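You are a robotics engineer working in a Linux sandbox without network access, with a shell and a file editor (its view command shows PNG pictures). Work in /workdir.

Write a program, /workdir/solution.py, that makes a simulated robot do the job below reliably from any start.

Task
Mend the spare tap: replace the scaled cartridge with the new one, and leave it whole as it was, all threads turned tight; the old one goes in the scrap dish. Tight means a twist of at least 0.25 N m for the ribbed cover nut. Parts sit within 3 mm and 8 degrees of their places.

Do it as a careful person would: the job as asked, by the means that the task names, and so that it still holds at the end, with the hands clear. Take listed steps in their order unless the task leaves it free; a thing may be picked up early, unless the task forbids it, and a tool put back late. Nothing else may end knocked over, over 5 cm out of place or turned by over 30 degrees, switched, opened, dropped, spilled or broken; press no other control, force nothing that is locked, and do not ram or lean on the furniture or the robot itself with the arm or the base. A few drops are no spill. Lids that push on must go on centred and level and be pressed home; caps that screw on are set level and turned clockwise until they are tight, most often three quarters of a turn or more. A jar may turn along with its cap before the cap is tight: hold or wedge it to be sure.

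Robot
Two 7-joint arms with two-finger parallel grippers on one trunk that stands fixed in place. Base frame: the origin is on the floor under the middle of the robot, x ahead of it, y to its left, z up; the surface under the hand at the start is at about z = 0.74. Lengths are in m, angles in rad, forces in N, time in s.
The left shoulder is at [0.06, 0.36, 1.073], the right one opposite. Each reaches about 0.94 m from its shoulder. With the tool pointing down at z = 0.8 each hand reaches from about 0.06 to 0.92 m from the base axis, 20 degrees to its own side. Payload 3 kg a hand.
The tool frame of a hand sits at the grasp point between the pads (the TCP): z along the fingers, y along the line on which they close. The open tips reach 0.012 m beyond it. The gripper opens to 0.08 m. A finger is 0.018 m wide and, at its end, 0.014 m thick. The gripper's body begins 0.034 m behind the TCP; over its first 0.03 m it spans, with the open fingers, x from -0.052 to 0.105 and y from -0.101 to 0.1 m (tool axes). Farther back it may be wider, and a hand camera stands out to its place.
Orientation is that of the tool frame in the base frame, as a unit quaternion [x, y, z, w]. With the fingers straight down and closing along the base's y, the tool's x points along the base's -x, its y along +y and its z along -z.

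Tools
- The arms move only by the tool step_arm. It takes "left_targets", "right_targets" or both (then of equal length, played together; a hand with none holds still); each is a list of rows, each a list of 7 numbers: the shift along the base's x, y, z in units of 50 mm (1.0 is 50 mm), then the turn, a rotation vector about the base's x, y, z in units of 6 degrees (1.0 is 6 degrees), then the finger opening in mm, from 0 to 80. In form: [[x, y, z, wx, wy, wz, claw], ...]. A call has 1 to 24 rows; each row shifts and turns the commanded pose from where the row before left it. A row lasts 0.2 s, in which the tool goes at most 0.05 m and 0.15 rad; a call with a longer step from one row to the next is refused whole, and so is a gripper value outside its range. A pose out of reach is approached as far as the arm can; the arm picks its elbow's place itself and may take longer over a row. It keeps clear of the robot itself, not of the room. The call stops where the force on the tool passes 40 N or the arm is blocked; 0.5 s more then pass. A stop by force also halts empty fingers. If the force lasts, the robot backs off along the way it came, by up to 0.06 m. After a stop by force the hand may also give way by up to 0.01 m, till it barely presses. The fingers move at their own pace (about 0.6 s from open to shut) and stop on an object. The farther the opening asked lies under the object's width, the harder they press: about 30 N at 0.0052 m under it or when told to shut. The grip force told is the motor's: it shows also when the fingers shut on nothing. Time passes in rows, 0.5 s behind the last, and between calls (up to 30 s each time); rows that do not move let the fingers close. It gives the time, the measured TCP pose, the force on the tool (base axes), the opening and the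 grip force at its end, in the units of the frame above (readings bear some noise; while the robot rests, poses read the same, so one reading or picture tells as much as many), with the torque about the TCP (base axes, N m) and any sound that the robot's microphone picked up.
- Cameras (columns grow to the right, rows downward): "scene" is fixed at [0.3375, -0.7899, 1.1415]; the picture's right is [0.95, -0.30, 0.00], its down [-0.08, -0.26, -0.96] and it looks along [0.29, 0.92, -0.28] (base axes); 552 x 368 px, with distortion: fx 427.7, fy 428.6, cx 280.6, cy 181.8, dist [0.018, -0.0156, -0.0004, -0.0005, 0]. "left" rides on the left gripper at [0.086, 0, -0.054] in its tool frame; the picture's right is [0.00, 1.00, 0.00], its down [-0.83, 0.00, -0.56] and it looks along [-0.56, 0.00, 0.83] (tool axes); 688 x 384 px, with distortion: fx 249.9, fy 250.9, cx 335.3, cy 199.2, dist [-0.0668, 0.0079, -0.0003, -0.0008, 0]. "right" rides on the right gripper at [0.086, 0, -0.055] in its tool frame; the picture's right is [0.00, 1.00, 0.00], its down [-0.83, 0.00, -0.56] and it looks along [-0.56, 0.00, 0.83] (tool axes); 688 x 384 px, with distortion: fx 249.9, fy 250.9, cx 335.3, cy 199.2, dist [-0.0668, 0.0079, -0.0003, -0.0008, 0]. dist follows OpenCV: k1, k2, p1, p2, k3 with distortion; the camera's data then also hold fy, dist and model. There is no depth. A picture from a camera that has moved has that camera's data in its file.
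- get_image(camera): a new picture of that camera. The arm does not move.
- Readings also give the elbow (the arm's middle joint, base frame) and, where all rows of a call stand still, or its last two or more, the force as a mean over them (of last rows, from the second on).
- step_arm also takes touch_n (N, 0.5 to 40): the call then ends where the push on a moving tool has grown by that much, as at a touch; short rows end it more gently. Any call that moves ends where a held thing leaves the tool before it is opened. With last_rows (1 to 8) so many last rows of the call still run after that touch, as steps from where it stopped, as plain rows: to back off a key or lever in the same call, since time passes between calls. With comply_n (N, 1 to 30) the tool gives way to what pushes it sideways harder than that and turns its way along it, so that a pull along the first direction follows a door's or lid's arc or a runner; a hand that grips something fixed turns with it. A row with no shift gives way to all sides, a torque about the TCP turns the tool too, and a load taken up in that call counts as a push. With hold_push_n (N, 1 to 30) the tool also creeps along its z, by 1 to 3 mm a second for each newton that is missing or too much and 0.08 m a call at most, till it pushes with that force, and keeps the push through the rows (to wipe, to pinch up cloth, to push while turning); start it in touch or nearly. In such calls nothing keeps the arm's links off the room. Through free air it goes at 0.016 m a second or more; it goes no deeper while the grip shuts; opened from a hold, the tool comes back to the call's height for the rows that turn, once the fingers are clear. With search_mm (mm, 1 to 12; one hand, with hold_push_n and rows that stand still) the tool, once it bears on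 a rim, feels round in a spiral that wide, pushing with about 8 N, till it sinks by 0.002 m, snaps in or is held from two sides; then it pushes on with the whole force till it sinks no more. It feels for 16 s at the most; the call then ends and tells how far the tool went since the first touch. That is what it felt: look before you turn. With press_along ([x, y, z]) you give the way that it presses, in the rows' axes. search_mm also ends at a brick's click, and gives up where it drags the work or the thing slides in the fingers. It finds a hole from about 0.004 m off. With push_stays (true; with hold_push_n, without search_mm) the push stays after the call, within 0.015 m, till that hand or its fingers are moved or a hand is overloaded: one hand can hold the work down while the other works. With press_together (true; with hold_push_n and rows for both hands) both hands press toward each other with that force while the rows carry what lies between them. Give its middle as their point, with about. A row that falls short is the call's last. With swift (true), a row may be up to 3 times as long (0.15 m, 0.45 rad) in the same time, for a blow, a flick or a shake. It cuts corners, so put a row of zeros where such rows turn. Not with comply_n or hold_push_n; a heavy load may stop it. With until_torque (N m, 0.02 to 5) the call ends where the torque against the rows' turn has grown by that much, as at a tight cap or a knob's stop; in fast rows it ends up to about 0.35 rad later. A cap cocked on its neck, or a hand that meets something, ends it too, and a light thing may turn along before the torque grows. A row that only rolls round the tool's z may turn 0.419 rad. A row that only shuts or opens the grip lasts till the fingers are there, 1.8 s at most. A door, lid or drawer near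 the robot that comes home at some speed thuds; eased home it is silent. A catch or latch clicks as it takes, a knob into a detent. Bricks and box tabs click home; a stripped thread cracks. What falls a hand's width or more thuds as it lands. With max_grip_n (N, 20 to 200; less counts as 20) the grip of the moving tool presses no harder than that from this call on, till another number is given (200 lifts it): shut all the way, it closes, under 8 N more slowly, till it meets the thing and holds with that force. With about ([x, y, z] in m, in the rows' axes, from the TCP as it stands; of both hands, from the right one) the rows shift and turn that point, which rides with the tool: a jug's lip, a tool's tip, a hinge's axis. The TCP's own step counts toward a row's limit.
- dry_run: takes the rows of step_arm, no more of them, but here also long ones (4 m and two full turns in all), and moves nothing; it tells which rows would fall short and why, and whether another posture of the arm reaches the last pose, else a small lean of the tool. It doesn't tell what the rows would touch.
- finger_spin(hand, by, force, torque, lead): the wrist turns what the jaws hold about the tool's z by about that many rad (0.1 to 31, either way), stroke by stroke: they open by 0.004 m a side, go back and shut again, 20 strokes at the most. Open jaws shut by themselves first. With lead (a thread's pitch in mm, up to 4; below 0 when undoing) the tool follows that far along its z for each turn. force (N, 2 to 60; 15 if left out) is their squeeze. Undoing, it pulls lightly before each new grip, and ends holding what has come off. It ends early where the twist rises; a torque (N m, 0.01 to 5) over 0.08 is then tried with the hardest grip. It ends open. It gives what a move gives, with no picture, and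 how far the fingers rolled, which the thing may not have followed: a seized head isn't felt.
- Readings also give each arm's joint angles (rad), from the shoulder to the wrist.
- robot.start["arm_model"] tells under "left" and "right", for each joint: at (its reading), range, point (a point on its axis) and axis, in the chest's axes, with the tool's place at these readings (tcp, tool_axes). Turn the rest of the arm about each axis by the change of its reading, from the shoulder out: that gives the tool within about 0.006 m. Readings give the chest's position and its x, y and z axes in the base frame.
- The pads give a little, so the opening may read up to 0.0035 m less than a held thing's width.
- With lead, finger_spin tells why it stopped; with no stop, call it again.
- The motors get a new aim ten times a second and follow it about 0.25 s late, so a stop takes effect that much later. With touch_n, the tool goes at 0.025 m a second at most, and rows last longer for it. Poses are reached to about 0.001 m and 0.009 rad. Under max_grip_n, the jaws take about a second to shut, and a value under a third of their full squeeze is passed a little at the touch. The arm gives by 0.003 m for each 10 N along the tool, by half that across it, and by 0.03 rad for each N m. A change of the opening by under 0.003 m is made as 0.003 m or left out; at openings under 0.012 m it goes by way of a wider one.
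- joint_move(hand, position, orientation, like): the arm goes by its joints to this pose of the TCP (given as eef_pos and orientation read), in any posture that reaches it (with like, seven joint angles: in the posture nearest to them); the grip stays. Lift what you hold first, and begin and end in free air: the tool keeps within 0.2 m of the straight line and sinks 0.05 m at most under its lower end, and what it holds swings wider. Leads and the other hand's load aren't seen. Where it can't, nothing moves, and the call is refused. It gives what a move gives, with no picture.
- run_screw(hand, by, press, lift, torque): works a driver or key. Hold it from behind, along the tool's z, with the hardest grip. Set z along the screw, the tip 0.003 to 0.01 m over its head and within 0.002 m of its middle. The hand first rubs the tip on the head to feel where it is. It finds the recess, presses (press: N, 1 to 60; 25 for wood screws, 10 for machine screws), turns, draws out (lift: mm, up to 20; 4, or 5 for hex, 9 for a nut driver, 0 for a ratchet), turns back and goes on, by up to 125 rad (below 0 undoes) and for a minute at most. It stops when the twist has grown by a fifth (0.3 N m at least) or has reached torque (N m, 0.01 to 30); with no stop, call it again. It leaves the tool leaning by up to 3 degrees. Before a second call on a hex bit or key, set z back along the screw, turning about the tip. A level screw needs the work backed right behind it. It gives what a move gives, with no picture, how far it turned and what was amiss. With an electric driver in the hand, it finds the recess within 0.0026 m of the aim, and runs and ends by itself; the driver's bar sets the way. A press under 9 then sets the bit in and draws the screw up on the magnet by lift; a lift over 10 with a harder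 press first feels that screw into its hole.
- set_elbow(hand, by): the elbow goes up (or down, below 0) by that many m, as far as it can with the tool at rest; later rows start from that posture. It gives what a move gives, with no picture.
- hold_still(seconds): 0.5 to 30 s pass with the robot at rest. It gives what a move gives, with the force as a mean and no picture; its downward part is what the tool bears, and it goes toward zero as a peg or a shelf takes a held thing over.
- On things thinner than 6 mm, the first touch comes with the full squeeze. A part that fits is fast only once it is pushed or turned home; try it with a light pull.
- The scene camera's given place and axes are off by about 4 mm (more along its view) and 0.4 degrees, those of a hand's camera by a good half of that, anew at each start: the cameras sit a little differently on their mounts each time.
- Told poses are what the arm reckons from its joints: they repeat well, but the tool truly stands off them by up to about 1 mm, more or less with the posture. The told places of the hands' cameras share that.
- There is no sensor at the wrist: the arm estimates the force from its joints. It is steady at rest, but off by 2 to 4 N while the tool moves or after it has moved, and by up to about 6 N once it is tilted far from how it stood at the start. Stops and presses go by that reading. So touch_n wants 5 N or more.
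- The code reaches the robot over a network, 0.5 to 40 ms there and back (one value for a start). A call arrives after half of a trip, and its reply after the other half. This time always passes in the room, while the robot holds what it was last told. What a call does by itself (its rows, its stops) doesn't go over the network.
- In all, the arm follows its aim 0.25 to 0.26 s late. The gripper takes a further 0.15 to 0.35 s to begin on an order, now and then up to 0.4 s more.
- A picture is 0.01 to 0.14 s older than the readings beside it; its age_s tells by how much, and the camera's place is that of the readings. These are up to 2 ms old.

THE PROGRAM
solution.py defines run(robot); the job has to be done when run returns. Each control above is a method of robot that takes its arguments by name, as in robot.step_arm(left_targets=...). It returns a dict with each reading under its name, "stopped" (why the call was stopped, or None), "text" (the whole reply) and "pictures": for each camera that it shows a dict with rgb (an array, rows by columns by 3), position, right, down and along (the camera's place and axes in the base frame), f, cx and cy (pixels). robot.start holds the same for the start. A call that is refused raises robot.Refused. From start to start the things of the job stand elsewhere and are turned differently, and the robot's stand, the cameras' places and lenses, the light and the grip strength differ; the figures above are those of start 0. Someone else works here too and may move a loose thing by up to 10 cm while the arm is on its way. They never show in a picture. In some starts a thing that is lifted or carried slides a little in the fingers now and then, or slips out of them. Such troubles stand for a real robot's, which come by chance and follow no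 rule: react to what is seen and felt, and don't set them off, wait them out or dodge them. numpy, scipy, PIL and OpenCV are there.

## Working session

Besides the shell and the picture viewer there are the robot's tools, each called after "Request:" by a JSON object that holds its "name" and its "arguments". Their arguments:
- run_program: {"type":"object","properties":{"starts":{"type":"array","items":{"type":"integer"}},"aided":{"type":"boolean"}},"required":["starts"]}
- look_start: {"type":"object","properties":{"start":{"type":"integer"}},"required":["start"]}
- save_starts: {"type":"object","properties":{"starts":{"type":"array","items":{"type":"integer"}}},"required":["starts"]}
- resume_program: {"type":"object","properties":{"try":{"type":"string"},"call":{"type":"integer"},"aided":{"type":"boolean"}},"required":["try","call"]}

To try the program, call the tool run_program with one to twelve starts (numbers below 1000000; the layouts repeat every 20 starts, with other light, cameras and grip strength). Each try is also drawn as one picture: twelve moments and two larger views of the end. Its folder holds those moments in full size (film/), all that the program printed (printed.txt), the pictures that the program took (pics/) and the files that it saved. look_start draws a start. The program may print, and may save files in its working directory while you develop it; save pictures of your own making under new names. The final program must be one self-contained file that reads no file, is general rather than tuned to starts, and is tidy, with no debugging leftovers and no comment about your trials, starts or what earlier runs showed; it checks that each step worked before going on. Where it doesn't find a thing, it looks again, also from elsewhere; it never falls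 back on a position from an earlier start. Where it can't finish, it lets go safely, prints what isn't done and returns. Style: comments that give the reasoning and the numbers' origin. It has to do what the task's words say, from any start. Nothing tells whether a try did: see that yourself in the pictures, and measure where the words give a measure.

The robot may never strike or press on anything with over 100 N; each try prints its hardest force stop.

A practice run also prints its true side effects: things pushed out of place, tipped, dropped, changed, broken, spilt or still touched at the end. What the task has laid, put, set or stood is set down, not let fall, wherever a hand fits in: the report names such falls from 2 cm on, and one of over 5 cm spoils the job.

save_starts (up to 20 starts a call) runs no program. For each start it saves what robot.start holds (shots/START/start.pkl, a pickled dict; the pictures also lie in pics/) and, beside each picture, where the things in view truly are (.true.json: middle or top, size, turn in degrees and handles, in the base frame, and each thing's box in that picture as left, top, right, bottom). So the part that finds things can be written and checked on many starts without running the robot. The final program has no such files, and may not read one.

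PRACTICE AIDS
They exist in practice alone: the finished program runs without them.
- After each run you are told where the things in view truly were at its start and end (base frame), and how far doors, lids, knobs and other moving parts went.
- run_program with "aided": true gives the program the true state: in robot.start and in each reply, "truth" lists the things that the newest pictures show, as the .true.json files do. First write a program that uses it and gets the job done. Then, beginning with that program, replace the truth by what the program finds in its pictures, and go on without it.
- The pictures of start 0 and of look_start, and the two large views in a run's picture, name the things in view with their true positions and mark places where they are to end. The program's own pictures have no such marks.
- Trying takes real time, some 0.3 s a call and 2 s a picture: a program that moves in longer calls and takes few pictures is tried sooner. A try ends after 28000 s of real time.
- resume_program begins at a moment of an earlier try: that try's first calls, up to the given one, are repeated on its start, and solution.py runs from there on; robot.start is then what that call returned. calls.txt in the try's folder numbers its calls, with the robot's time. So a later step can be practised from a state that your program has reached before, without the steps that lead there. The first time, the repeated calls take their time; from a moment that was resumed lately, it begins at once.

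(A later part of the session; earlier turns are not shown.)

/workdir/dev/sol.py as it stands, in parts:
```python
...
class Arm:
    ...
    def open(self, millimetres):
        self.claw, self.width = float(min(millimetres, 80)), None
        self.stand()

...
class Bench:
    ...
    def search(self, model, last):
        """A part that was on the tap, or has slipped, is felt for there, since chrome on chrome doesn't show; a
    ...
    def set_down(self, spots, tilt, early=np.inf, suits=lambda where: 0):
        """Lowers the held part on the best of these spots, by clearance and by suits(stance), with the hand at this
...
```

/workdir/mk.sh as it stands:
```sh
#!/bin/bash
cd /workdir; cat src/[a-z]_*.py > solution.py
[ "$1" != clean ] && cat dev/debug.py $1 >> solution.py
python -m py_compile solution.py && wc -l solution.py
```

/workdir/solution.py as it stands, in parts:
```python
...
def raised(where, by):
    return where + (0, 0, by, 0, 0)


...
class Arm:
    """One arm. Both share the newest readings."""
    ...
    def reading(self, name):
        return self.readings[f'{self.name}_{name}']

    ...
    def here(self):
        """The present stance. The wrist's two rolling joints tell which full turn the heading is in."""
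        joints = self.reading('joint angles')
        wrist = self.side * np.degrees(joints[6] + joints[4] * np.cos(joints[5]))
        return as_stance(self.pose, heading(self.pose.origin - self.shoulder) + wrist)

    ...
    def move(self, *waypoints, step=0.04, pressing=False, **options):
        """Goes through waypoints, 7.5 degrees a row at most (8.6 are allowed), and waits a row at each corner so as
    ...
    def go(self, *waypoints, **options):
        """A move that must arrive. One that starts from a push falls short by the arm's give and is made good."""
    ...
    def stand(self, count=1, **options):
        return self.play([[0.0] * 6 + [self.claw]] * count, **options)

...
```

View /workdir/runs/052_start233/film.png

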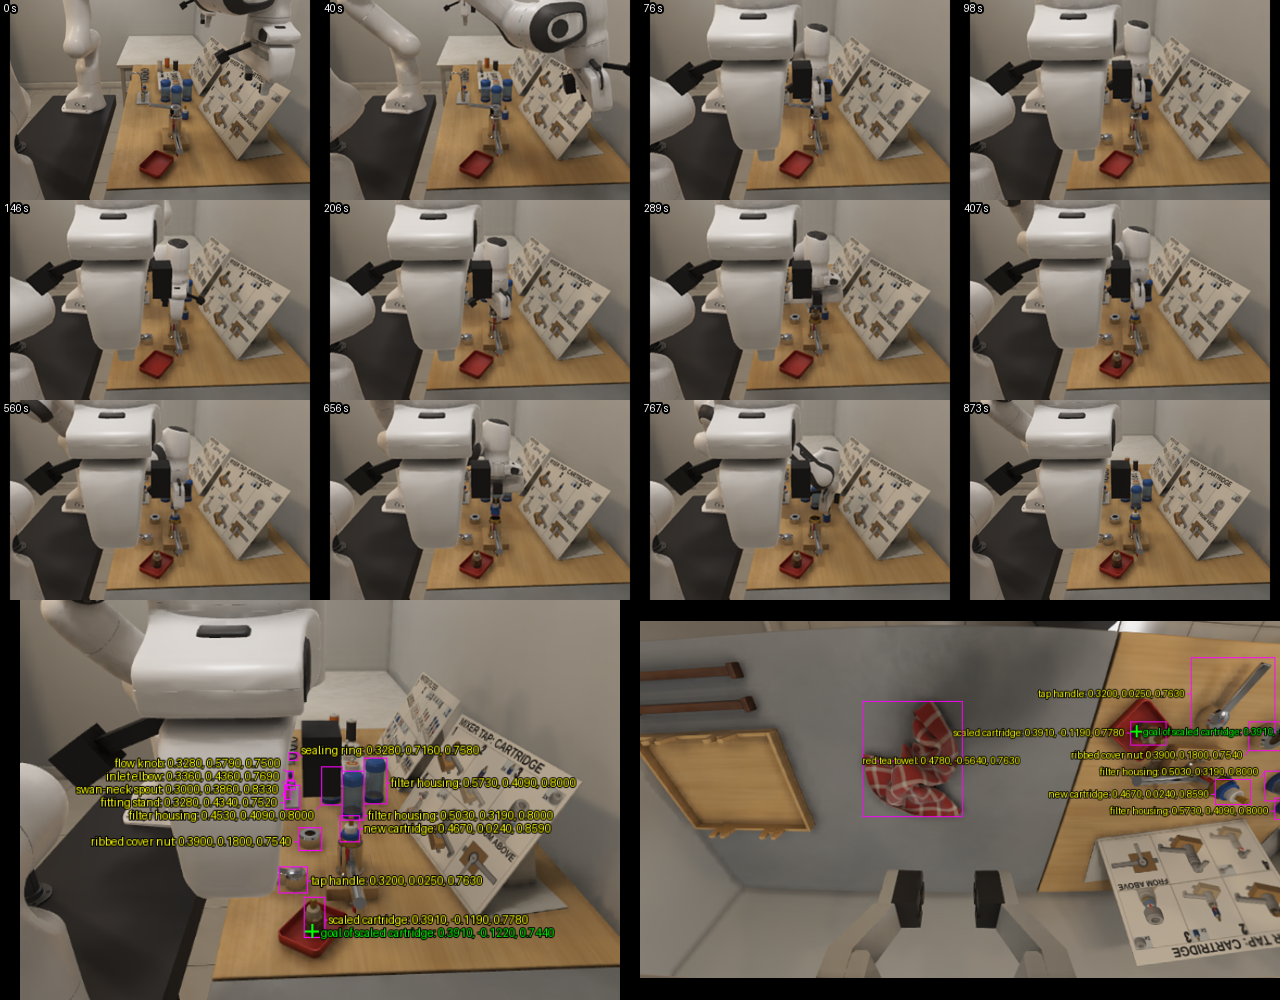

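```bash
cd /workdir && ./mk.sh
```

```text
1770 solution.py
```

Request:
{"name": "run_program", "arguments": {"starts": [233,231]}}

```text
start 233: the program ran to its end; ended at 1364 s after 868 calls; force stops 1, the hardest at 40 N; side effects: none; picture: runs/053_start233/film.png
truly, at the start (base frame, m): new cartridge middle [0.534, 0.207, 0.774], turned 178.0 degrees; ribbed cover nut middle [0.468, 0.024, 0.852], turned -90.0 degrees; tap handle middle [0.429, 0.024, 0.892], turned -90.0 degrees; scrap dish top [0.391, -0.122, 0.744], turned 56.0 degrees; filter housing middle [0.503, 0.319, 0.8], turned 90.0 degrees; leaflet middle [0.747, 0.116, 0.873], turned -81.0 degrees; filter housing middle [0.573, 0.409, 0.8], turned 90.0 degrees; filter housing middle [0.453, 0.409, 0.8], turned 90.0 degrees; scrap dish middle [0.391, -0.122, 0.751], turned -124.0 degrees
truly, at the end (base frame, m): new cartridge middle [0.467, 0.024, 0.859], turned -95.0 degrees; ribbed cover nut middle [0.468, 0.024, 0.852], turned 164.0 degrees; tap handle middle [0.312, 0.047, 0.763], turned -101.0 degrees; scaled cartridge middle [0.391, -0.119, 0.778], turned -146.0 degrees; scrap dish top [0.391, -0.122, 0.744], turned 56.0 degrees; swan-neck spout middle [0.3, 0.386, 0.833], turned -90.0 degrees; filter housing middle [0.453, 0.409, 0.8], turned 90.0 degrees; inlet elbow middle [0.336, 0.436, 0.769], turned -90.0 degrees; flow knob middle [0.328, 0.579, 0.75], turned 90.0 degrees; fitting stand middle [0.328, 0.434, 0.752], turned -90.0 degrees; red tea towel middle [0.478, -0.564, 0.763], its own corners [[0.444, -0.48, 0.741], [0.386, -0.569, 0.742], [0.445, -0.685, 0.754], [0.613, -0.484, 0.741]], 19% lying open; filter housing middle [0.503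, 0.319, 0.8], turned 90.0 degrees; filter housing middle [0.573, 0.409, 0.8], turned 90.0 degrees; sealing ring middle [0.328, 0.716, 0.758], turned 90.0 degrees
The cover nut stands a twist of 0.67 N m.
Not done: press the handle on; see that no fall has upset the dish.

start 231: the program ran to its end; ended at 607 s after 390 calls; force stops 0; side effects: none; picture: runs/053_start231/film.png
truly, at the start (base frame, m): new cartridge middle [0.661, 0.044, 0.774], turned -160.0 degrees; ribbed cover nut middle [0.618, 0.124, 0.852], turned -90.0 degrees; tap handle middle [0.579, 0.124, 0.892], turned -90.0 degrees; scrap dish top [0.519, 0.021, 0.744], turned 55.0 degrees; swan-neck spout middle [0.45, 0.486, 0.833], turned -90.0 degrees; filter housing middle [0.653, 0.419, 0.8], turned 90.0 degrees; filter housing middle [0.603, 0.509, 0.8], turned 90.0 degrees; leaflet middle [0.833, 0.221, 0.873], turned -86.0 degrees; scrap dish middle [0.519, 0.021, 0.751], turned -125.0 degrees
truly, at the end (base frame, m): ribbed cover nut middle [0.618, 0.124, 0.852], turned 124.0 degrees; tap handle middle [0.579, 0.124, 0.891], turned -89.0 degrees; scaled cartridge middle [0.519, 0.022, 0.778], turned -6.0 degrees; scrap dish top [0.519, 0.021, 0.744], turned 55.0 degrees; swan-neck spout middle [0.45, 0.486, 0.833], turned -90.0 degrees; fitting stand middle [0.478, 0.534, 0.752], turned -90.0 degrees
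The cover nut stands a twist of 0.48 N m.
The tap is mended.
```

```bash
cd /workdir && dev/S 233 231; grep -v '~~' runs/053_start233/log.txt | cut -c1-210 | sed -n 12,140p
```

```text
== 233 1364s l0.0) Not done: press the handle on; see that no fall has upset the dish.
1042 << stopped stopped in row 18 (left hand): LIMIT 40 N [0.3489, 0.0392, 0.7603]
   c 0.3; s 0.8; wi 0.2; n 0.7; c 6.6; tw 0.67 ; c 0.5; wi 1.4; h 2.3; h 0.5; 662 0.0; h 0.4; wi 1.0; h 2.0; h 0.2; h 1.0; 778 0.0; h 0.7; wi 1.2; h 2.3; h 11.0; h 0.6; 891 0.0; h 0.5; wi 0.8; h 2.0; h 0.4; 1005 0.0; h 0.6; wi 1.1; h 2.2; h 0.9; 1112 0.0; h 0.7; wi 1.0; h 2.1; h 0.6; 1217 0.0; h 0.8; wi 0.9; h 2.1; h 0.6; 1322 0.0; h 0.6; 
== 231 607s l0.0) The tap is mended.
   c 0.4; s 0.6; wi 0.7; n 0.7; c 6.4; tw 0.48 ; c 0.3; wi 0.7; h 2.1; h -0.2; 602 0.0; 
  67     plan_pick(handle, P([468.4  24.9 869. ] y-179.1 l0.0)) -> [0.06842,left,..] 
  80     lower([468.4  24.9 888.    0.9   0. ], 8) -> False @[468.6  24.3 886.    0.8   0.1] F[0.1, 0.4, 2.6] T0.09 op66.1 g0.0
  83     grip(0.044) -> True @[468.5  24.5 888.3   0.8   0. ] F[0.0, 0.4, -0.9] T0.08 op43.7 g28.1
  84       << heard: pop
  84    -> True 
  84   set_down([[0.07613,[310.  40. 740.]],[0.07434,[320. 110. 740.]],..], 0.0008021)
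  93     lower([349.7  39.8 744.3  -7.    0. ]) -> True @[349.5  40.2 759.2  -7.2  -0.2] F[0.8, 1.6, 0.6] T0.04 op43.7 g29.6
  95    -> True 
  95  -> True 
  95 take_off(cover nut)
 104     lower([468.4  24.9 870.    0.9   0. ]) -> True @[468.5  24.8 878.3   0.9   0. ] F[1.0, 1.2, 1.8] T0.03 op38.8 g0.0
 105   feel(cover nut) -> 0.0003 
 111     lower([468.4  24.9 862.   15.6   0. ], 8) -> False @[468.8  25.  862.7  15.4   0. ] F[2.1, 0.1, 2.6] T-0.02 op69.5 g0.1
 116     grip(0.051) -> True @[467.9  24.1 861.8  15.7   0. ] F[-0.9, -3.5, 3.5] T0.01 op51.3 g28.8
 124     grip(0.051) -> True @[467.8  25.3 862.  -84.3   0.3] F[-1.6, 0.9, 1.1] T0.03 op50.9 g28.5
 130     grip(0.051) -> True @[ 468.    24.2  861.8 -184.2   -0.1] F[0.2, -2.6, 0.0] T0.04 op50.9 g29.3
 130   centre_on_nut() -> None 
 136   grip(0.051) -> True @[ 467.9   24.3  862.2 -184.2   -0.1] F[-0.6, 0.4, -1.4] T0.2 op50.9 g28.6
 155   grip(0.051) -> True @[ 468.3   24.3  863.3 -184.7   -0.3] F[0.9, -0.1, 2.6] T0.08 op50.5 g29.3
 172   grip(0.051) -> True @[ 468.1   24.3  864.3 -184.4   -0.4] F[-1.9, 5.4, 2.6] T0.15 op50.5 g28.8
 190   grip(0.051) -> True @[ 468.3   24.2  864.9 -184.8    0.2] F[0.7, -1.0, -0.2] T0.1 op50.9 g29.4
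 208   grip(0.051) -> True @[ 467.5   24.2  865.9 -184.5    0.3] F[-2.3, 0.1, 0.6] T-0.12 op50.9 g28.7
 227   grip(0.051) -> True @[ 467.6   24.3  867.7 -184.5   -0.1] F[0.8, 0.6, -0.1] T0.09 op51.3 g29.0
 237   set_down([[0.07386,[390. 180. 740.]],[0.07237,[ 590. -100.  740.]],..], -0.1135)
 245     lower([390.  180.  750.   16.4  -0.1]) -> True @[390.  179.4 765.2  16.6   0.1] F[-0.1, -0.3, 0.6] T0.03 op51.3 g29.3
 248    -> True 
 248  -> True 
 248 scrap_old()
 248   inspect(scrap dish, [ 387.5 -121.6  751. ])
 254     candidates([V15,V16], scrap dish) -> [P([ 391.4 -120.1  740. ] y-124.0 l0.0 ag0.94 ex7794 []),P([ 390.9 -120.6  740. ] y-124.0 l0.0 ag0.94 ex7783 [])] 
 254    -> P([ 391.6 -119.6  740. ] y-123.9 l0.0 ag0.94 ex7804 []) 
 263     lower([467.9  24.2 897.5   0.9   0. ]) -> True @[468.5  23.9 906.3   0.8  -0. ] F[-0.2, -0.4, 1.7] T0.02 op0.0 g21.1
 264   feel(scaled cartridge) -> 0.0008 
 264   pick(scaled cartridge)
 264     plan_pick(scaled cartridge, P([467.9  24.2 825.3] y-179.1 l0.0)) -> [0.0738,left,..] 
 276     lower([467.9  24.2 888.3 -89.1   0. ], 8) -> False @[468.   24.3 886.3 -88.5  -0.2] F[-0.2, -0.6, 2.1] T0.2 op31.2 g0.1
 278     grip(0.009) -> True @[468.1  23.7 888.5 -89.    0.3] F[0.3, 2.2, 0.7] T0.16 op8.4 g29.6
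 280    -> True 
 280   set_down([[-0.007379,[394.7 -95.2 744. ]],[-0.0066,[ 403.8 -101.3  744. ]],..], 0.3241, 0.008)
 288     lower([ 391.2 -119.8  792.2 -145.3    0.3]) -> True @[ 391.  -120.8  807.4 -145.6    0.1] F[0.0, 0.6, 2.4] T0.07 op8.4 g29.2
 290    -> True 
 290  -> False 
 290 scrap_old()
 290   inspect(scrap dish, [ 391.6 -119.6  751. ])
 295     candidates([V17,V18], scrap dish) -> [P([ 392.  -120.6  740. ] y53.7 l0.0 ag0.52 ex4309 []),P([ 390.5 -118.1  740. ] y66.5 l0.0 ag0.41 ex3446 []),..] 
 295    -> P([ 392.1 -119.7  740. ] y55.8 l0.0 ag0.60 ex5044 []) 
 295   inspect(scaled cartridge, [ 391.3 -120.6  789.2])
 299     candidates([V19,V20], scaled cartridge) -> [P([ 391.3 -120.   744. ] y0.0 l0.0 ag0.39 ex471 []),P([ 391.2 -120.   744. ] y0.0 l0.0 ag0.39 ex470 [])] 
 299    -> P([ 391.6 -119.6  744. ] y-49.4 l0.0 ag0.48 ex521 []) 
 299  -> True 
 299 seat_new()
 299   inspect(new cartridge, [534.6 206.  765. ])
 305     candidates([V21,V22], new cartridge) -> [P([534.9 206.  740. ] y0.0 l0.0 ag0.69 ex891 []),P([534.9 206.1 740. ] y0.0 l0.0 ag0.69 ex890 [])] 
 305    -> P([534.9 205.9 740. ] y90.0 l0.0 ag0.70 ex891 []) 
 305   pick(new cartridge, )
 309     plan_pick(new cartridge, P([534.9 205.9 740. ] y90.0 l0.0 ag0.70 ex891 [])) -> [0.03226,right,..] 
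 323     lower([534.9 205.9 803.   90.    0. ], 8) -> False @[534.7 206.  801.5  90.    0. ] F[0.9, 1.2, -2.0] T-0.01 op30.8 g0.1
 326     grip(0.009) -> True @[534.9 206.5 803.6  90.   -0. ] F[1.0, -0.6, 0.3] T-0.01 op8.4 g28.7
 327    -> True 
 327   set_down([[0.07284,[540. 180. 740.]],[0.07237,[ 590. -100.  740.]],..], -0.0006878)
 336     lower([589.7 -99.5 788.6 131.1  -0. ]) -> True @[590.6 -99.8 803.6 131.   -0. ] F[0.1, 0.2, -0.1] T0.06 op8.4 g29.2
 338    -> True 
 338  -> False 
 338 seat_new()
 338   inspect(new cartridge, [ 590.7 -100.4  765. ])
 353     candidates([V24,V25], new cartridge) -> [P([ 590.7 -100.6  740. ] y0.0 l0.0 ag0.66 ex892 []),P([ 590.9 -100.5  740. ] y0.0 l0.0 ag0.66 ex890 [])] 
 353    -> P([ 591.4 -100.3  740. ] y129.0 l0.0 ag0.77 ex935 []) 
 353   pick(new cartridge, )
 353     plan_pick(new cartridge, P([ 591.4 -100.3  740. ] y129.0 l0.0 ag0.77 ex935 [])) -> [0.0738,left,..] 
 363     lower([ 591.4 -100.3  803.  -141.     0. ], 8) -> False @[ 591.6 -100.   802.3 -141.2    0. ] F[-0.8, -1.2, 1.0] T0.01 op31.5 g0.1
 367     grip(0.009) -> True @[ 591.3 -100.4  803.7 -140.8   -0. ] F[-0.1, 1.2, 2.0] T0.12 op8.4 g29.5
 368    -> True 
 377   lower([467.9  24.  882.2 -88.9  -0. ]) -> True @[468.   24.4 896.5 -89.   -0. ] F[-0.2, -0.3, 2.4] T0.09 op8.4 g28.7
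 379     turn(4) -> None @[467.9  24.5 896.4 -84.9  -0.1] F[-0.2, 0.2, 4.9] T0.15 op8.4 g29.3
 380     turn(4) -> None @[468.2  24.1 896.3 -80.8   0.1] F[-1.7, 1.5, 5.3] T0.08 op8.4 g28.8
 382     turn(4) -> None @[468.3  24.1 896.2 -76.9   0.1] F[-2.3, 1.5, 5.9] T-0.11 op8.4 g29.1
 385     turn(-16) -> None @[468.   24.5 889.9 -92.8   0. ] F[1.0, 1.4, -1.1] T0.18 op8.4 g28.9
 386     turn(-4) -> None @[468.4  24.1 888.4 -96.5   0. ] F[-4.4, 2.8, 8.0] T0.35 op8.4 g29.4
 386   work_in([467.9  24.  888.2 -88.9  -0. ], 0.0015) -> 0.0001999 
 399     lower([467.9  24.2 897.5   0.9   0. ]) -> True @[468.1  23.9 906.2   1.   -0.1] F[-0.8, 1.2, 1.0] T-0.06 op0.0 g20.2
 400   feel(new cartridge) -> 0.0007 
 400  -> True 
 400 screw_nut_on()
 400   inspect(cover nut, [390.  179.4 754.7])
 405     candidates([V27,V28], cover nut) -> [P([390.7 179.5 740. ] y0.0 l0.0 ag0.96 ex1662 []),P([390.6 179.4 740. ] y0.0 l0.0 ag0.96 ex1661 [])] 
 405    -> P([390.6 179.5 740. ] y0.0 l0.0 ag0.96 ex1662 []) 
 405   pick(cover nut, )
 405     plan_pick(cover nut, P([390.6 179.5 740. ] y0.0 l0.0 ag0.96 ex1662 [])) -> [0.0708,left,..] 
 420     lower([ 390.6  179.5  765.  -135.     0. ], 8) -> False @[ 391.3  179.9  767.  -135.1    0. ] F[0.3, 1.0, 1.5] T-0.05 op73.0 g0.0
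 423     grip(0.051) -> True @[ 390.4  179.2  765.2 -135.1    0. ] F[0.4, 2.2, 1.8] T0.04 op51.3 g28.9
 424    -> True 
 441   lower([467.9  24.2 856.   15.5   0. ]) -> True @[467.7  24.2 868.6  15.4  -0.1] F[1.2, 0.1, 0.9] T0.1 op51.3 g28.9
 450     lower([467.9  24.2 870.    0.9   0. ]) -> True @[467.6  23.  884.6   1.   -0.1] F[-0.7, 0.0, 2.5] T0.11 op39.1 g0.2
 451   feel(cover nut) -> 0.0066 
 457   lower([467.9  24.2 868.3  15.5   0. ], 8) -> False @[466.5  24.7 868.2  15.4   0.2] F[-1.6, -0.5, 0.8] T0.02 op70.3 g0.0
 462   grip(0.051) -> True @[468.   24.2 867.6  15.9   0.1] F[-0.3, 3.2, 0.4] T0.01 op51.3 g28.7
 481   grip(0.051) -> True @[468.2  24.3 867.2  15.7  -0.2] F[1.0, 1.3, 0.3] T0.12 op51.3 g28.5
 499   grip(0.051) -> True @[467.9  24.1 866.1  15.7   0.3] F[-0.8, -0.1, -0.9] T0.1 op51.3 g29.0
 517   grip(0.051) -> True @[468.   24.3 865.2  15.5  -0.2] F[-1.1, 0.1, 1.9] T-0.01 op51.3 g29.2
 538   grip(0.051) -> True @[467.4  24.  864.4  15.6   0.1] F[0.5, -0.7, -0.8] T0.06 op50.9 g28.9
 556   grip(0.051) -> True @[467.8  24.4 862.8  15.6  -0.1] F[-3.7, 0.4, 1.7] T0.07 op50.5 g28.9
 559     << stopped stopped in row 13 (left hand): the torque grew by the amount asked; the commanded pose is now the measured one [0.4679, 0.0248, 0.8624]
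 561     turn(-3) -> None @[467.9  24.8 862.3 -76.   -0.2] F[-1.0, 0.1, 0.0] T-0.06 op50.5 g29.1
 562     turn(-3) -> None @[467.9  24.9 862.2 -78.7  -0.2] F[0.2, 0.3, -1.1] T0.59 op50.5 g28.9
 564     turn(-3) -> None @[467.9  25.  862.1 -81.2  -0.1] F[-3.0, 0.8, 2.3] T0.3 op50.5 g28.7
 565     turn(-3) -> None @[468.   24.9 862.  -84.2  -0.2] F[1.4, -0.8, -0.8] T0.85 op50.5 g29.0
 567     turn(-3) -> None @[468.   24.3 862.1 -87.4  -0.2] F[-0.7, -0.1, 0.6] T0.62 op50.9 g29.2
 568     turn(-3) -> None @[468.   24.3 862.  -90.6  -0. ] F[0.9, 0.0, -0.1] T0.55 op51.3 g28.4
 570     turn(-3) -> None @[468.1  24.5 862.  -93.7  -0. ] F[-1.2, -0.6, 1.4] T0.27 op51.3 g29.2
 572     turn(-3) -> None @[468.1  24.8 862.1 -97.   -0. ] F[-2.8, 2.6, -0.3] T0.35 op51.3 g28.8
 573     turn(-3) -> None @[ 468.1   24.4  862.1 -100.1   -0. ] F[0.9, 0.5, 1.0] T0.3 op50.9 g29.4
 575     turn(-3) -> None @[ 468.1   24.6  862.1 -103.4   -0. ] F[1.4, -2.4, 0.7] T0.22 op50.5 g28.9
 576     turn(-3) -> None @[ 468.2   24.8  862.1 -105.4   -0. ] F[-0.3, -0.9, 1.9] T0.56 op50.5 g29.1
 578     turn(-3) -> None @[ 468.3   25.   861.9 -108.6   -0.3] F[0.7, 3.6, 2.6] T0.67 op50.9 g29.1
 580   twist() -> 0.67 
 592     lower([467.9  24.2 870.    0.9   0. ]) -> True @[467.7  25.1 878.5   0.9   0.1] F[-1.8, -1.4, 0.6] T0.07 op38.4 g0.0
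 593   feel(cover nut) -> 0.0005 
 593  -> True 
 593 press_handle_on()
 593   inspect(handle, [334.5  42.1 763.8])
 600     candidates([V30,V31], handle) -> [P([349.8  40.6 740. ] y171.2 l0.0 ag0.84 ex3074 []),P([349.7  40.7 740. ] y171.2 l0.0 ag0.84 ex3070 []),..] 
 600    -> P([349.8  40.8 740. ] y171.1 l0.0 ag0.85 ex3084 []) 
 600   pick(handle, )
 600     plan_pick(handle, P([349.8  40.8 740. ] y171.1 l0.0 ag0.85 ex3084 [])) -> [0.0648,left,..] 
 617     lower([349.8  40.8 759.   -8.9   0. ], 8) -> False @[350.3  40.9 756.5  -9.2   0. ] F[1.2, -0.9, -0.6] T0.24 op65.4 g0.0
 620     grip(0.044) -> True @[349.9  41.1 760.   -8.9  -0.1] F[-1.3, 2.1, 2.7] T0.07 op42.9 g28.8
 621    -> True 
 629   lower([468.   24.2 883.    0.9  -0.1]) -> True @[469.   24.  902.6   0.8  -0.2] F[0.6, -4.2, 0.9] T0.11 op42.9 g29.2
 634       << stopped stopped in row 2 (left hand): it sank and bears again, or is held from two sides; the commanded pose is now th [0.4689, 0.0235, 0.8904]
```

```bash
cd /workdir && grep -v '~~' runs/053_start233/log.txt | cut -c1-190 | sed -n 141,215p; grep -n -B8 -A8 'limit' runs/053_start233/log.txt | cut -c1-190
```

```text
 634   work_in([468.   24.2 889.    0.9  -0.1], 0.003) -> 0.001399 
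 644     lower([467.9  24.2 907.3   0.9   0. ]) -> True @[468.2  23.  917.6   1.3  -0.1] F[0.7, -0.3, 0.2] T0.01 op0.0 g20.2
 646       << heard: snap
 647       << heard: pop
 647   feel(handle, 25) -> 0.0023 
 648       << heard: snap
 655     lower([467.9  24.2 907.3   0.9   0. ]) -> True @[468.4  24.1 915.8   0.8   0.1] F[-3.0, 0.3, 5.8] T0.05 op0.0 g20.4
 656   feel(handle, 0) -> 0.0005 
 662   final handle P([467.9  22.5 869. ] y174.7 l0.0 ag0.85 ex3155 []) 
 662  -> False 
 662 press_handle_on()
 671     lower([467.9  24.2 907.3   0.9   0. ]) -> True @[467.9  24.  915.7   0.8   0.1] F[-0.4, -0.4, 0.6] T0.16 op0.0 g20.3
 672   feel(handle) -> 0.0004 
 672   take_off(handle)
 672     pick(handle)
 672       plan_pick(handle, P([467.9  24.2 869.4] y-179.1 l0.0)) -> [0.06872,left,..] 
 683       lower([467.9  24.2 888.4   0.9   0. ], 8) -> False @[468.1  24.  889.6   0.9  -0.1] F[0.8, -0.5, 1.1] T-0.02 op66.1 g0.0
 687       grip(0.044) -> True @[468.1  24.2 889.1   0.9   0.2] F[-0.7, -2.1, 2.0] T0.07 op42.6 g29.1
 689         << heard: pop
 689      -> True 
 689     set_down([[0.07619,[310.  40. 740.]],[0.07435,[320. 110. 740.]],..], 0.2283)
 696       lower([349.8  39.7 744.7  -7.    0.2]) -> True @[349.3  40.3 760.4  -6.9   0.2] F[-2.9, 0.7, 1.9] T0.03 op42.6 g28.9
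 699      -> True 
 699    -> True 
 699  -> False 
 699 press_handle_on()
 699   inspect(handle, [334.2  42.1 764.7])
 706     candidates([V35,V36], handle) -> [P([350.4  40.5 740. ] y168.1 l0.0 ag0.84 ex3072 []),P([350.   40.8 740. ] y168.4 l0.0 ag0.84 ex3063 []),..] 
 706    -> P([350.2  40.9 740. ] y168.0 l0.0 ag0.84 ex3074 []) 
 706   pick(handle, )
 706     plan_pick(handle, P([350.2  40.9 740. ] y168.0 l0.0 ag0.84 ex3074 [])) -> [0.0648,left,..] 
 722     lower([350.2  40.9 759.  -12.    0. ], 8) -> False @[350.3  41.  759.5 -11.9  -0.1] F[0.1, -1.6, 0.2] T0.18 op65.7 g0.1
 725     grip(0.044) -> True @[349.9  40.7 759.  -12.1   0. ] F[0.3, 0.7, -0.6] T0.07 op43.7 g28.6
 726    -> True 
 736   lower([467.7  24.2 882.    0.9   0. ]) -> True @[468.4  23.6 900.5   1.1  -0.2] F[-1.3, -1.1, 0.5] T0.09 op43.7 g28.9
 742       << stopped stopped in row 2 (left hand): it sank and bears again, or is held from two sides; the commanded pose is now th [0.4685, 0.0238, 0.889]
 742   work_in([467.7  24.2 888.    0.9   0. ], 0.003) -> 0.0009994 
 752     lower([467.9  24.2 907.3   0.9   0. ]) -> True @[468.6  23.6 917.3   0.8  -0.1] F[-0.4, -0.6, 0.8] T0.16 op0.0 g22.2
 754       << heard: snap
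 755       << heard: pop
 756   feel(handle, 25) -> 0.002 
 763     lower([467.9  24.2 907.3   0.9   0. ]) -> True @[466.9  24.7 915.5   0.9   0. ] F[-1.0, 1.8, 0.3] T0.15 op0.0 g22.5
 764   feel(handle, 0) -> 0.0002 
 771         << heard: snap
 771     lower([467.9  24.2 907.3   0.9   0. ]) -> True @[467.8  23.7 916.3   0.9  -0.1] F[0.7, -1.5, -0.8] T0.11 op0.0 g22.9
 772   feel(handle, 0) -> 0.001 
 778   final handle P([467.8  22.1 869. ] y173.0 l0.0 ag0.84 ex3105 []) 
 778  -> False 
 778 press_handle_on()
 788     lower([467.9  24.2 907.3   0.9   0. ]) -> True @[468.2  23.6 916.    1.    0.3] F[-0.2, 2.1, 0.0] T0.1 op0.0 g22.7
 789   feel(handle) -> 0.0007 
 789   take_off(handle)
 789     pick(handle)
 789       plan_pick(handle, P([467.9  24.2 869.7] y-179.1 l0.0)) -> [0.06895,left,..] 
 800       lower([467.9  24.2 888.7   0.9   0. ], 8) -> False @[467.9  24.4 886.8   1.   -0.2] F[-0.9, -1.7, 1.5] T0.1 op65.7 g0.1
 802           << heard: pop
 802       grip(0.044) -> True @[467.7  23.9 888.7   1.   -0.3] F[1.2, -1.3, -1.0] T0.06 op42.6 g29.0
 803      -> True 
 803     set_down([[0.07619,[310.  40. 740.]],[0.07435,[320. 110. 740.]],..], -0.2281)
 812       lower([349.4  39.7 744.1  -7.   -0.2]) -> True @[349.2  39.  760.2  -7.1  -0.2] F[1.0, -0.2, 1.9] T0.11 op42.6 g29.4
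 814      -> True 
 814    -> True 
 814  -> False 
 814 press_handle_on()
 814   inspect(handle, [334.6  40.8 765.2])
 820     candidates([V40,V41], handle) -> [P([349.9  39.4 740. ] y166.8 l0.0 ag0.84 ex3080 []),P([349.8  39.5 740. ] y167.0 l0.0 ag0.84 ex3076 []),..] 
 820    -> P([349.9  39.6 740. ] y166.6 l0.0 ag0.84 ex3085 []) 
 820   pick(handle, )
 820     plan_pick(handle, P([349.9  39.6 740. ] y166.6 l0.0 ag0.84 ex3085 [])) -> [0.0648,left,..] 
 837     lower([349.9  39.6 759.  -13.4   0. ], 8) -> False @[351.   39.2 758.4 -13.2   0.1] F[0.1, 0.1, 2.8] T0.06 op65.4 g0.1
 842     grip(0.044) -> True @[349.8  39.2 758.7 -13.3   0.1] F[-2.6, 1.7, 0.5] T-0.08 op43.7 g29.0
 842    -> True 
 852   lower([467.9  24.2 881.7   0.9   0.1]) -> True @[468.2  24.  901.1   0.9   0.3] F[1.5, 0.0, -0.9] T-0.02 op43.7 g28.9
 856       << stopped stopped in row 2 (left hand): it sank and bears again, or is held from two sides; the commanded pose is now th [0.4686, 0.0237, 0.8889]
 856   work_in([467.9  24.2 887.7   0.9   0.1], 0.003) -> 0.0012 
367-1016       plan_pick(handle, P([467.9  24.2 869.6] y-179.1 l0.0)) -> [0.06887,left,..] 
368-1018         ~~ left [467.7  24.5 959.    0.9  -0.1] E [0.0961, 0.2279, 1.3701] J [-1.23, -0.278, 1.901, 2.257, 0.358, 0.824, 0.45] 
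369-1026       lower([467.9  24.2 888.6   0.9   0. ], 8) -> False @[468.2  24.1 886.6   0.9  -0.1] F[-1.6, 0.9, 2.1] T0.13 op66.1 g0.1
370-1031       grip(0.044) -> True @[467.7  24.1 888.7   0.9  -0.1] F[-4.1, 4.3, 0.2] T0.03 op42.6 g28.8
371-1033         << heard: pop
372-1033      -> True 
373-1033     set_down([[0.07619,[310.  40. 740.]],[0.07435,[320. 110. 740.]],..], -0.1154)
374-1038         ~~ left [349.6  39.5 788.9  -6.9  -0. ] E [0.0789, 0.1569, 1.328] J [-1.381, -0.468, 2.375, 2.531, 0.911, 0.41, 0.063] held
375:1042           << stopped stopped in row 18 (left hand): the force on the tool passed its limit at 40 N (the readings are from after the [0.3489, 0.0392, 0.7603]
376-1042       lower([349.4  39.7 744.1  -7.   -0.1]) -> True @[348.9  39.2 760.3  -6.9   0.1] F[1.5, 1.3, -0.7] T0.2 op42.6 g28.9
377-1044      -> True 
378-1044    -> True 
379-1044  -> False 
380-1044 press_handle_on()
381-1044   inspect(handle, [334.3  41.  765.3])
382-1048       ~~ left [330.3 -16.8 872.8 -94.7  22.8] E [0.0579, 0.1782, 1.344] J [-1.189, -0.403, 2.211, 2.286, 0.106, 0.937, -0.717] 
383-1050       ~~ left [334.4  43.7 886.2 -94.3  -7. ] E [0.1281, 0.3289, 1.391] J [-1.189, 0.098, 2.004, 2.724, -0.003, 0.377, -0.833] 
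```

View /workdir/runs/053_start233/film.png

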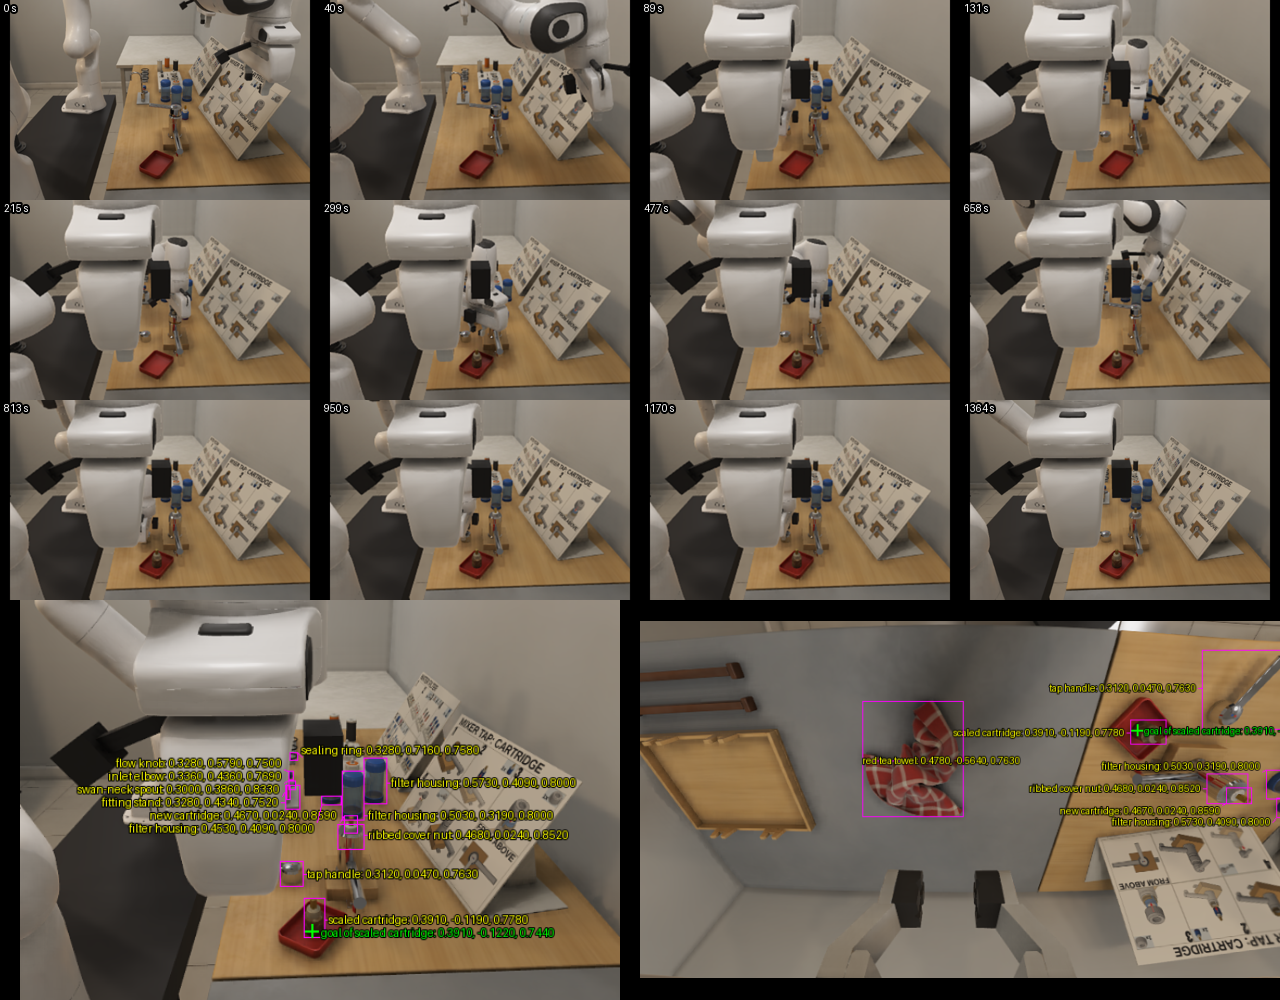

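```bash
cd /workdir && paste <(sed -n 78,90p runs/052_start233/calls.txt) <(sed -n 78,90p runs/053_start233/calls.txt); cat > /tmp/t3.py <<'EOF'
import re,glob,collections
import numpy as np
fe=collections.defaultdict(list); sd=[]; pk=[]; wi=[]
for f in sorted(glob.glob('/workdir/runs/0[345]*/log.txt')):
    L=open(f).read().split('\n'); run=f.split('/')[-2]
    if run<'033': continue
    ctx=None
    for i,l in enumerate(L):
        m=re.search(r'feel\((\w+ ?\w*)(, \d+)?\) -> (\S+)',l)
        if m: fe[m[1]].append((float(m[3])*1000,run))
        if 'set_down(' in l: ctx='sd'
        m=re.search(r'lower\(\[([^\]]*)\](, 8)?\) -> (\w+) @\[([^\]]*)\]',l)
        if m:
            a=np.array(m[1].split(),float); b=np.array(m[4].split(),float)
            if m[2] and m[3]=='True': pk.append((round(b[2]-a[2],1),run,l[:5]))
            if ctx=='sd' and not m[2]: sd.append((round(b[2]-a[2]-15,1),run,l[:5])); ctx=None
        if re.search(r' turn\((4|-16|-4|12)\)',l): wi.append((run,l[:5].strip(),re.search(r'turn\((\S+)\)',l)[1],re.search(r'@\[([^\]]*)\]',l)[1].split()[2]))
for k,v in fe.items():
    print(k,len(v),sorted(collections.Counter(round(x) for x,_ in v).items()))
    print('   ',[(round(x,1),r) for x,r in v if x>3 and not (k=='cover nut' and 5.5<x<7.5)])
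print('set_down',len(sd),[x for x in sd if x[0]>3])
print('pick touches',pk)
print(wi)
EOF
python /tmp/t3.py
```

```text
78 98.3 s step_arm	78 103.9 s step_arm
79 101.0 s step_arm	79 104.8 s step_arm
80 101.9 s step_arm	80 104.8 s dry_run
81 101.9 s dry_run	81 106.2 s step_arm
82 103.3 s step_arm	82 110.9 s step_arm
83 108.1 s step_arm	83 111.6 s step_arm
84 108.8 s step_arm	84 112.3 s step_arm
85 109.5 s step_arm	85 113.0 s step_arm
86 110.2 s step_arm	86 113.7 s step_arm
87 110.9 s step_arm	87 115.5 s step_arm
88 112.7 s step_arm	88 116.9 s step_arm
89 113.7 s step_arm	89 120.2 s step_arm
90 117.0 s step_arm	90 120.9 s step_arm
handle 171 [(-9, 16), (-8, 3), (-7, 5), (-6, 4), (-1, 3), (0, 14), (1, 58), (2, 57), (3, 8), (4, 1), (6, 1), (11, 1)]
    [(4.5, '036_start70'), (6.4, '042_start112'), (11.0, '053_start233')]
cover nut 229 [(-10, 4), (-9, 28), (-8, 1), (-7, 1), (0, 73), (1, 59), (6, 30), (7, 32), (15, 1)]
    [(14.8, '036_start70')]
scaled cartridge 108 [(-9, 13), (-8, 3), (-7, 2), (-6, 1), (0, 20), (1, 66), (2, 1), (6, 1), (7, 1)]
    [(6.5, '038_start91'), (6.6, '038_start91')]
new cartridge 128 [(-10, 3), (-9, 31), (-8, 3), (-7, 6), (-6, 2), (0, 15), (1, 50), (6, 1), (8, 17)]
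    [(6.1, '042_start112'), (8.2, '049_start126'), (8.1, '049_start126'), (8.1, '049_start126'), (8.1, '049_start126'), (8.2, '049_start126'), (8.4, '049_start126'), (8.1, '049_start126'), (8.2, '049_start126'), (8.3, '049_start126'), (8.4, '049_start126'), (8.1, '049_start126'), (8.0, '049_start126'), (8.3, '050_start126'), (8.0, '050_start126'), (8.3, '050_start126'), (8.0, '050_start126'), (8.2, '051_start126')]
set_down 347 [(np.float64(15.7), '037_start80', ' 419 '), (np.float64(17.4), '037_start80', ' 429 '), (np.float64(5.4), '038_start81', ' 312 '), (np.float64(13.8), '038_start92', ' 490 '), (np.float64(3.5), '038_start92', ' 582 '), (np.float64(4.8), '039_start69', ' 305 '), (np.float64(12.0), '040_start102', ' 411 '), (np.float64(19.7), '040_start102', ' 471 '), (np.float64(20.6), '040_start107', ' 363 '), (np.float64(20.4), '047_start226', ' 739 '), (np.float64(6.8), '049_start126', ' 718 '), (np.float64(4.6), '049_start131', ' 374 '), (np.float64(8.4), '050_start126', ' 892 ')]
pick touches [(np.float64(18.6), '036_start68', ' 630 '), (np.float64(21.9), '036_start69', ' 644 '), (np.float64(21.1), '036_start69', ' 667 '), (np.float64(18.1), '036_start69', ' 691 '), (np.float64(21.5), '036_start69', ' 712 '), (np.float64(21.4), '036_start69', ' 735 '), (np.float64(22.8), '036_start69', ' 758 '), (np.float64(17.9), '036_start69', ' 782 '), (np.float64(22.7), '036_start69', ' 804 '), (np.float64(18.2), '036_start69', ' 825 '), (np.float64(17.9), '036_start69', ' 849 '), (np.float64(17.5), '036_start69', ' 872 '), (np.float64(22.4), '036_start69', ' 896 '), (np.float64(22.1), '036_start69', ' 918 '), (np.float64(17.9), '036_start69', ' 942 '), (np.float64(5.2), '037_start77', ' 363 '), (np.float64(17.7), '038_start85', ' 336 '), (np.float64(24.6), '038_start92',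 ' 452 '), (np.float64(23.4), '040_start103', ' 636 '), (np.float64(28.0), '040_start103', ' 674 '), (np.float64(38.0), '040_start103', ' 719 '), (np.float64(19.5), '040_start110', ' 472 '), (np.float64(1.0), '040_start110', ' 497 '), (np.float64(1.6), '042_start106', ' 629 '), (np.float64(36.3), '049_start126', ' 372 '), (np.float64(18.1), '049_start126', ' 400 '), (np.float64(17.7), '049_start126', ' 431 '), (np.float64(36.4), '049_start126', ' 467 '), (np.float64(17.9), '049_start126', ' 508 '), (np.float64(36.7), '050_start126', ' 396 ')]
[('036_start69', '398', '4', '896.1'), ('036_start69', '399', '4', '895.9'), ('036_start69', '401', '4', '895.7'), ('036_start69', '403', '-16', '895.5'), ('036_start69', '405', '-4', '895.6'), ('036_start69', '406', '-4', '895.4'), ('036_start69', '409', '12', '895.5'), ('037_start75', '504', '4', '891.1'), ('037_start75', '506', '4', '891.1'), ('037_start75', '507', '4', '891.'), ('037_start75', '510', '-16', '891.'), ('037_start75', '511', '-4', '891.'), ('037_start75', '513', '-4', '891.'), ('037_start75', '515', '12', '890.9'), ('037_start78', '488', '4', '890.7'), ('037_start78', '490', '4', '890.7'), ('037_start78', '491', '4', '890.7'), ('037_start78', '494', '-16', '890.7'), ('037_start78', '495', '-4', '890.6'), ('037_start78', '497', '-4', '890.6'), ('037_start78', '499', '12', '890.6'), ('038_start81', '360', '4', '890.4'), ('038_start81', '361', '4', '890.5'), ('038_start81', '363', '4', '890.4'), ('038_start81', '365', '-16', '890.3'), ('038_start81', '367', '-4', '890.4'), ('038_start81', '368', '-4', '890.4'), ('038_start81', '371', '12', '890.3'), ('038_start82', '356', '4', '890.8'), ('038_start82', '358', '4', '890.8'), ('038_start82', '360', '4', '890.7'), ('038_start82', '362', '-16', '890.7'), ('038_start82', '364',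 '-4', '890.7'), ('038_start82', '365', '-4', '890.5'), ('038_start82', '368', '12', '890.3'), ('038_start92', '376', '4', '892.4'), ('038_start92', '378', '4', '892.4'), ('038_start92', '379', '4', '892.4'), ('038_start92', '382', '-16', '892.4'), ('038_start92', '384', '-4', '892.4'), ('038_start92', '385', '-4', '892.4'), ('038_start92', '388', '12', '892.4'), ('039_start100', '400', '4', '893.9'), ('039_start100', '401', '4', '893.8'), ('039_start100', '403', '4', '893.8'), ('039_start100', '406', '-16', '893.7'), ('039_start100', '407', '-4', '893.7'), ('039_start100', '409', '-4', '893.6'), ('039_start100', '411', '12', '893.6'), ('039_start101', '551', '4', '890.2'), ('039_start101', '553', '4', '890.3'), ('039_start101', '554', '4', '890.2'), ('039_start101', '557', '-16', '890.1'), ('039_start101', '559', '-4', '890.1'), ('039_start101', '560', '-4', '890.'), ('039_start101', '562', '12', '890.'), ('039_start81', '360', '4', '890.1'), ('039_start81', '361', '4', '890.2'), ('039_start81', '363', '4', '890.1'), ('039_start81', '365', '-16', '889.9'), ('039_start81', '367', '-4', '889.8'), ('039_start81', '368', '-4', '889.8'), ('039_start81', '371', '12', '889.9'), ('042_start115', '470', '4', '895.4'), ('042_start115', '471', '4', '895.8'), ('042_start115', '472', '4', '895.8'), ('042_start115', '475', '-16', '895.7'), ('042_start115', '477', '-4', '895.7'), ('042_start115', '478', '-4', '895.7'), ('042_start115', '480', '12', '895.5'), ('050_start151', '470', '4', '892.8'), ('050_start151', '472', '4', '892.8'), ('050_start151', '473', '4', '892.8'), ('050_start151', '476', '-16', '892.8'), ('050_start151', '477', '-4', '892.8'), ('050_start151', '479', '-4', '892.9'), ('050_start151', '481', '12', '892.8'), ('051_start126', '390', '4', '891.9'), ('051_start126',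 '392', '4', '891.9'), ('051_start126', '394', '4', '891.8'), ('051_start126', '396', '-16', '891.7'), ('051_start126', '398', '-4', '891.7'), ('051_start126', '399', '-4', '891.7'), ('051_start126', '402', '12', '891.7'), ('053_start233', '379', '4', '896.4'), ('053_start233', '380', '4', '896.3'), ('053_start233', '382', '4', '896.2'), ('053_start233', '385', '-16', '889.9'), ('053_start233', '386', '-4', '888.4')]
```

```bash
cd /workdir && paste <(sed -n 60,84p runs/052_start233/calls.txt) <(sed -n 58,82p runs/053_start233/calls.txt); grep -B3 -A3 'feel(handle, 0) -> 0.011' runs/053_start233/log.txt | cut -c1-200; sed -n '/^  9[0-9] /,/^ 105/p' runs/053_start233/log.txt | cut -c1-200 | head; grep -n 'h 11\|feel(handle' runs/053_start233/log.txt | head -12
```

```text
60 67.7 s dry_run	58 67.3 s get_image
61 70.8 s step_arm	59 68.7 s dry_run
62 76.2 s step_arm	60 68.7 s dry_run
63 79.1 s step_arm	61 71.6 s step_arm
64 79.8 s step_arm	62 76.9 s step_arm
65 80.5 s step_arm	63 79.9 s step_arm
66 81.2 s step_arm	64 80.6 s step_arm
67 81.9 s step_arm	65 81.3 s step_arm
68 83.7 s step_arm	66 82.9 s step_arm
69 85.2 s step_arm	67 84.4 s step_arm
70 86.3 s dry_run	68 85.5 s dry_run
71 86.3 s dry_run	69 85.6 s dry_run
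72 89.3 s step_arm	70 88.7 s step_arm
73 93.3 s step_arm	71 92.6 s step_arm
74 94.4 s step_arm	72 93.7 s step_arm
75 95.7 s step_arm	73 94.8 s step_arm
76 95.7 s dry_run	74 94.8 s dry_run
77 97.6 s step_arm	75 96.8 s step_arm
78 98.3 s step_arm	76 97.5 s step_arm
79 101.0 s step_arm	77 102.9 s step_arm
80 101.9 s step_arm	78 103.9 s step_arm
81 101.9 s dry_run	79 104.8 s step_arm
82 103.3 s step_arm	80 104.8 s dry_run
83 108.1 s step_arm	81 106.2 s step_arm
84 108.8 s step_arm	82 110.9 s step_arm
 870   feel(handle, 25) -> 0.0023 
 871       ~~ left [468.   24.  960.9   0.9   0.3] E [0.1861, 0.338, 1.3729] J [-0.463, 0.229, 1.166, 2.255, -0.284, 0.819, 0.908] 
 876     lower([467.9  24.2 907.3   0.9   0. ]) -> True @[468.4  24.3 926.3   1.   -0.2] F[0.5, 0.4, -0.1] T0.13 op0.0 g21.9
 877   feel(handle, 0) -> 0.011 
 878       ~~ left [468.1  24.3 961.1   0.7   0.1] E [0.183, 0.336, 1.374] J [-0.449, 0.216, 1.15, 2.258, -0.271, 0.813, 0.892] 
 884         << heard: snap
 884     lower([467.9  24.2 907.3   0.9   0. ]) -> True @[468.3  24.6 915.9   0.7   0.1] F[-2.3, 1.1, 2.2] T0.14 op0.0 g21.6
  93     lower([349.7  39.8 744.3  -7.    0. ]) -> True @[349.5  40.2 759.2  -7.2  -0.2] F[0.8, 1.6, 0.6] T0.04 op43.7 g29.6
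  95    -> True 
  95  -> True 
  95 take_off(cover nut)
  97       ~~ left [468.7  25.1 922.6   1.    0.2] E [0.2059, 0.33, 1.364] J [-0.264, 0.278, 0.953, 2.276, -0.339, 0.737, 0.942] 
 104     lower([468.4  24.9 870.    0.9   0. ]) -> True @[468.5  24.8 878.3   0.9   0. ] F[1.0, 1.2, 1.8] T0.03 op38.8 g0.0
 105   feel(cover nut) -> 0.0003 
202: 647   feel(handle, 25) -> 0.0023 
206: 656   feel(handle, 0) -> 0.0005 
214: 672   feel(handle) -> 0.0004 
249: 756   feel(handle, 25) -> 0.002 
252: 764   feel(handle, 0) -> 0.0002 
256: 772   feel(handle, 0) -> 0.001 
264: 789   feel(handle) -> 0.0007 
299: 870   feel(handle, 25) -> 0.0023 
302: 877   feel(handle, 0) -> 0.011 
306: 885   feel(handle, 0) -> 0.0006 
315: 902   feel(handle) -> 0.0005 
352: 991   feel(handle, 25) -> 0.002 
```

```bash
cd /workdir && cat > dev/x2.py <<'EOF'

def run(robot):
    readings = dict(robot.start)
    arm = Arm(robot, 'left', readings); arm.claw = 39
    top = arm.here.copy(); top[2] = 0.97
    for k in range(14):
        arm.go(top); arm.stand()
        out = []
        for push in (1.5, 6, 6, 6, 6):
            s = arm.move(raised(top, -0.1), step=0.002, touch_n=push)
            out.append('%s %.1f F%.1f' % (push, arm.height * 1000, arm.reading('ft_force')[2]))
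        print(' | '.join(out))
EOF
cat src/[a-z]_*.py dev/x2.py > solution.py
```

```text
(no output)
```

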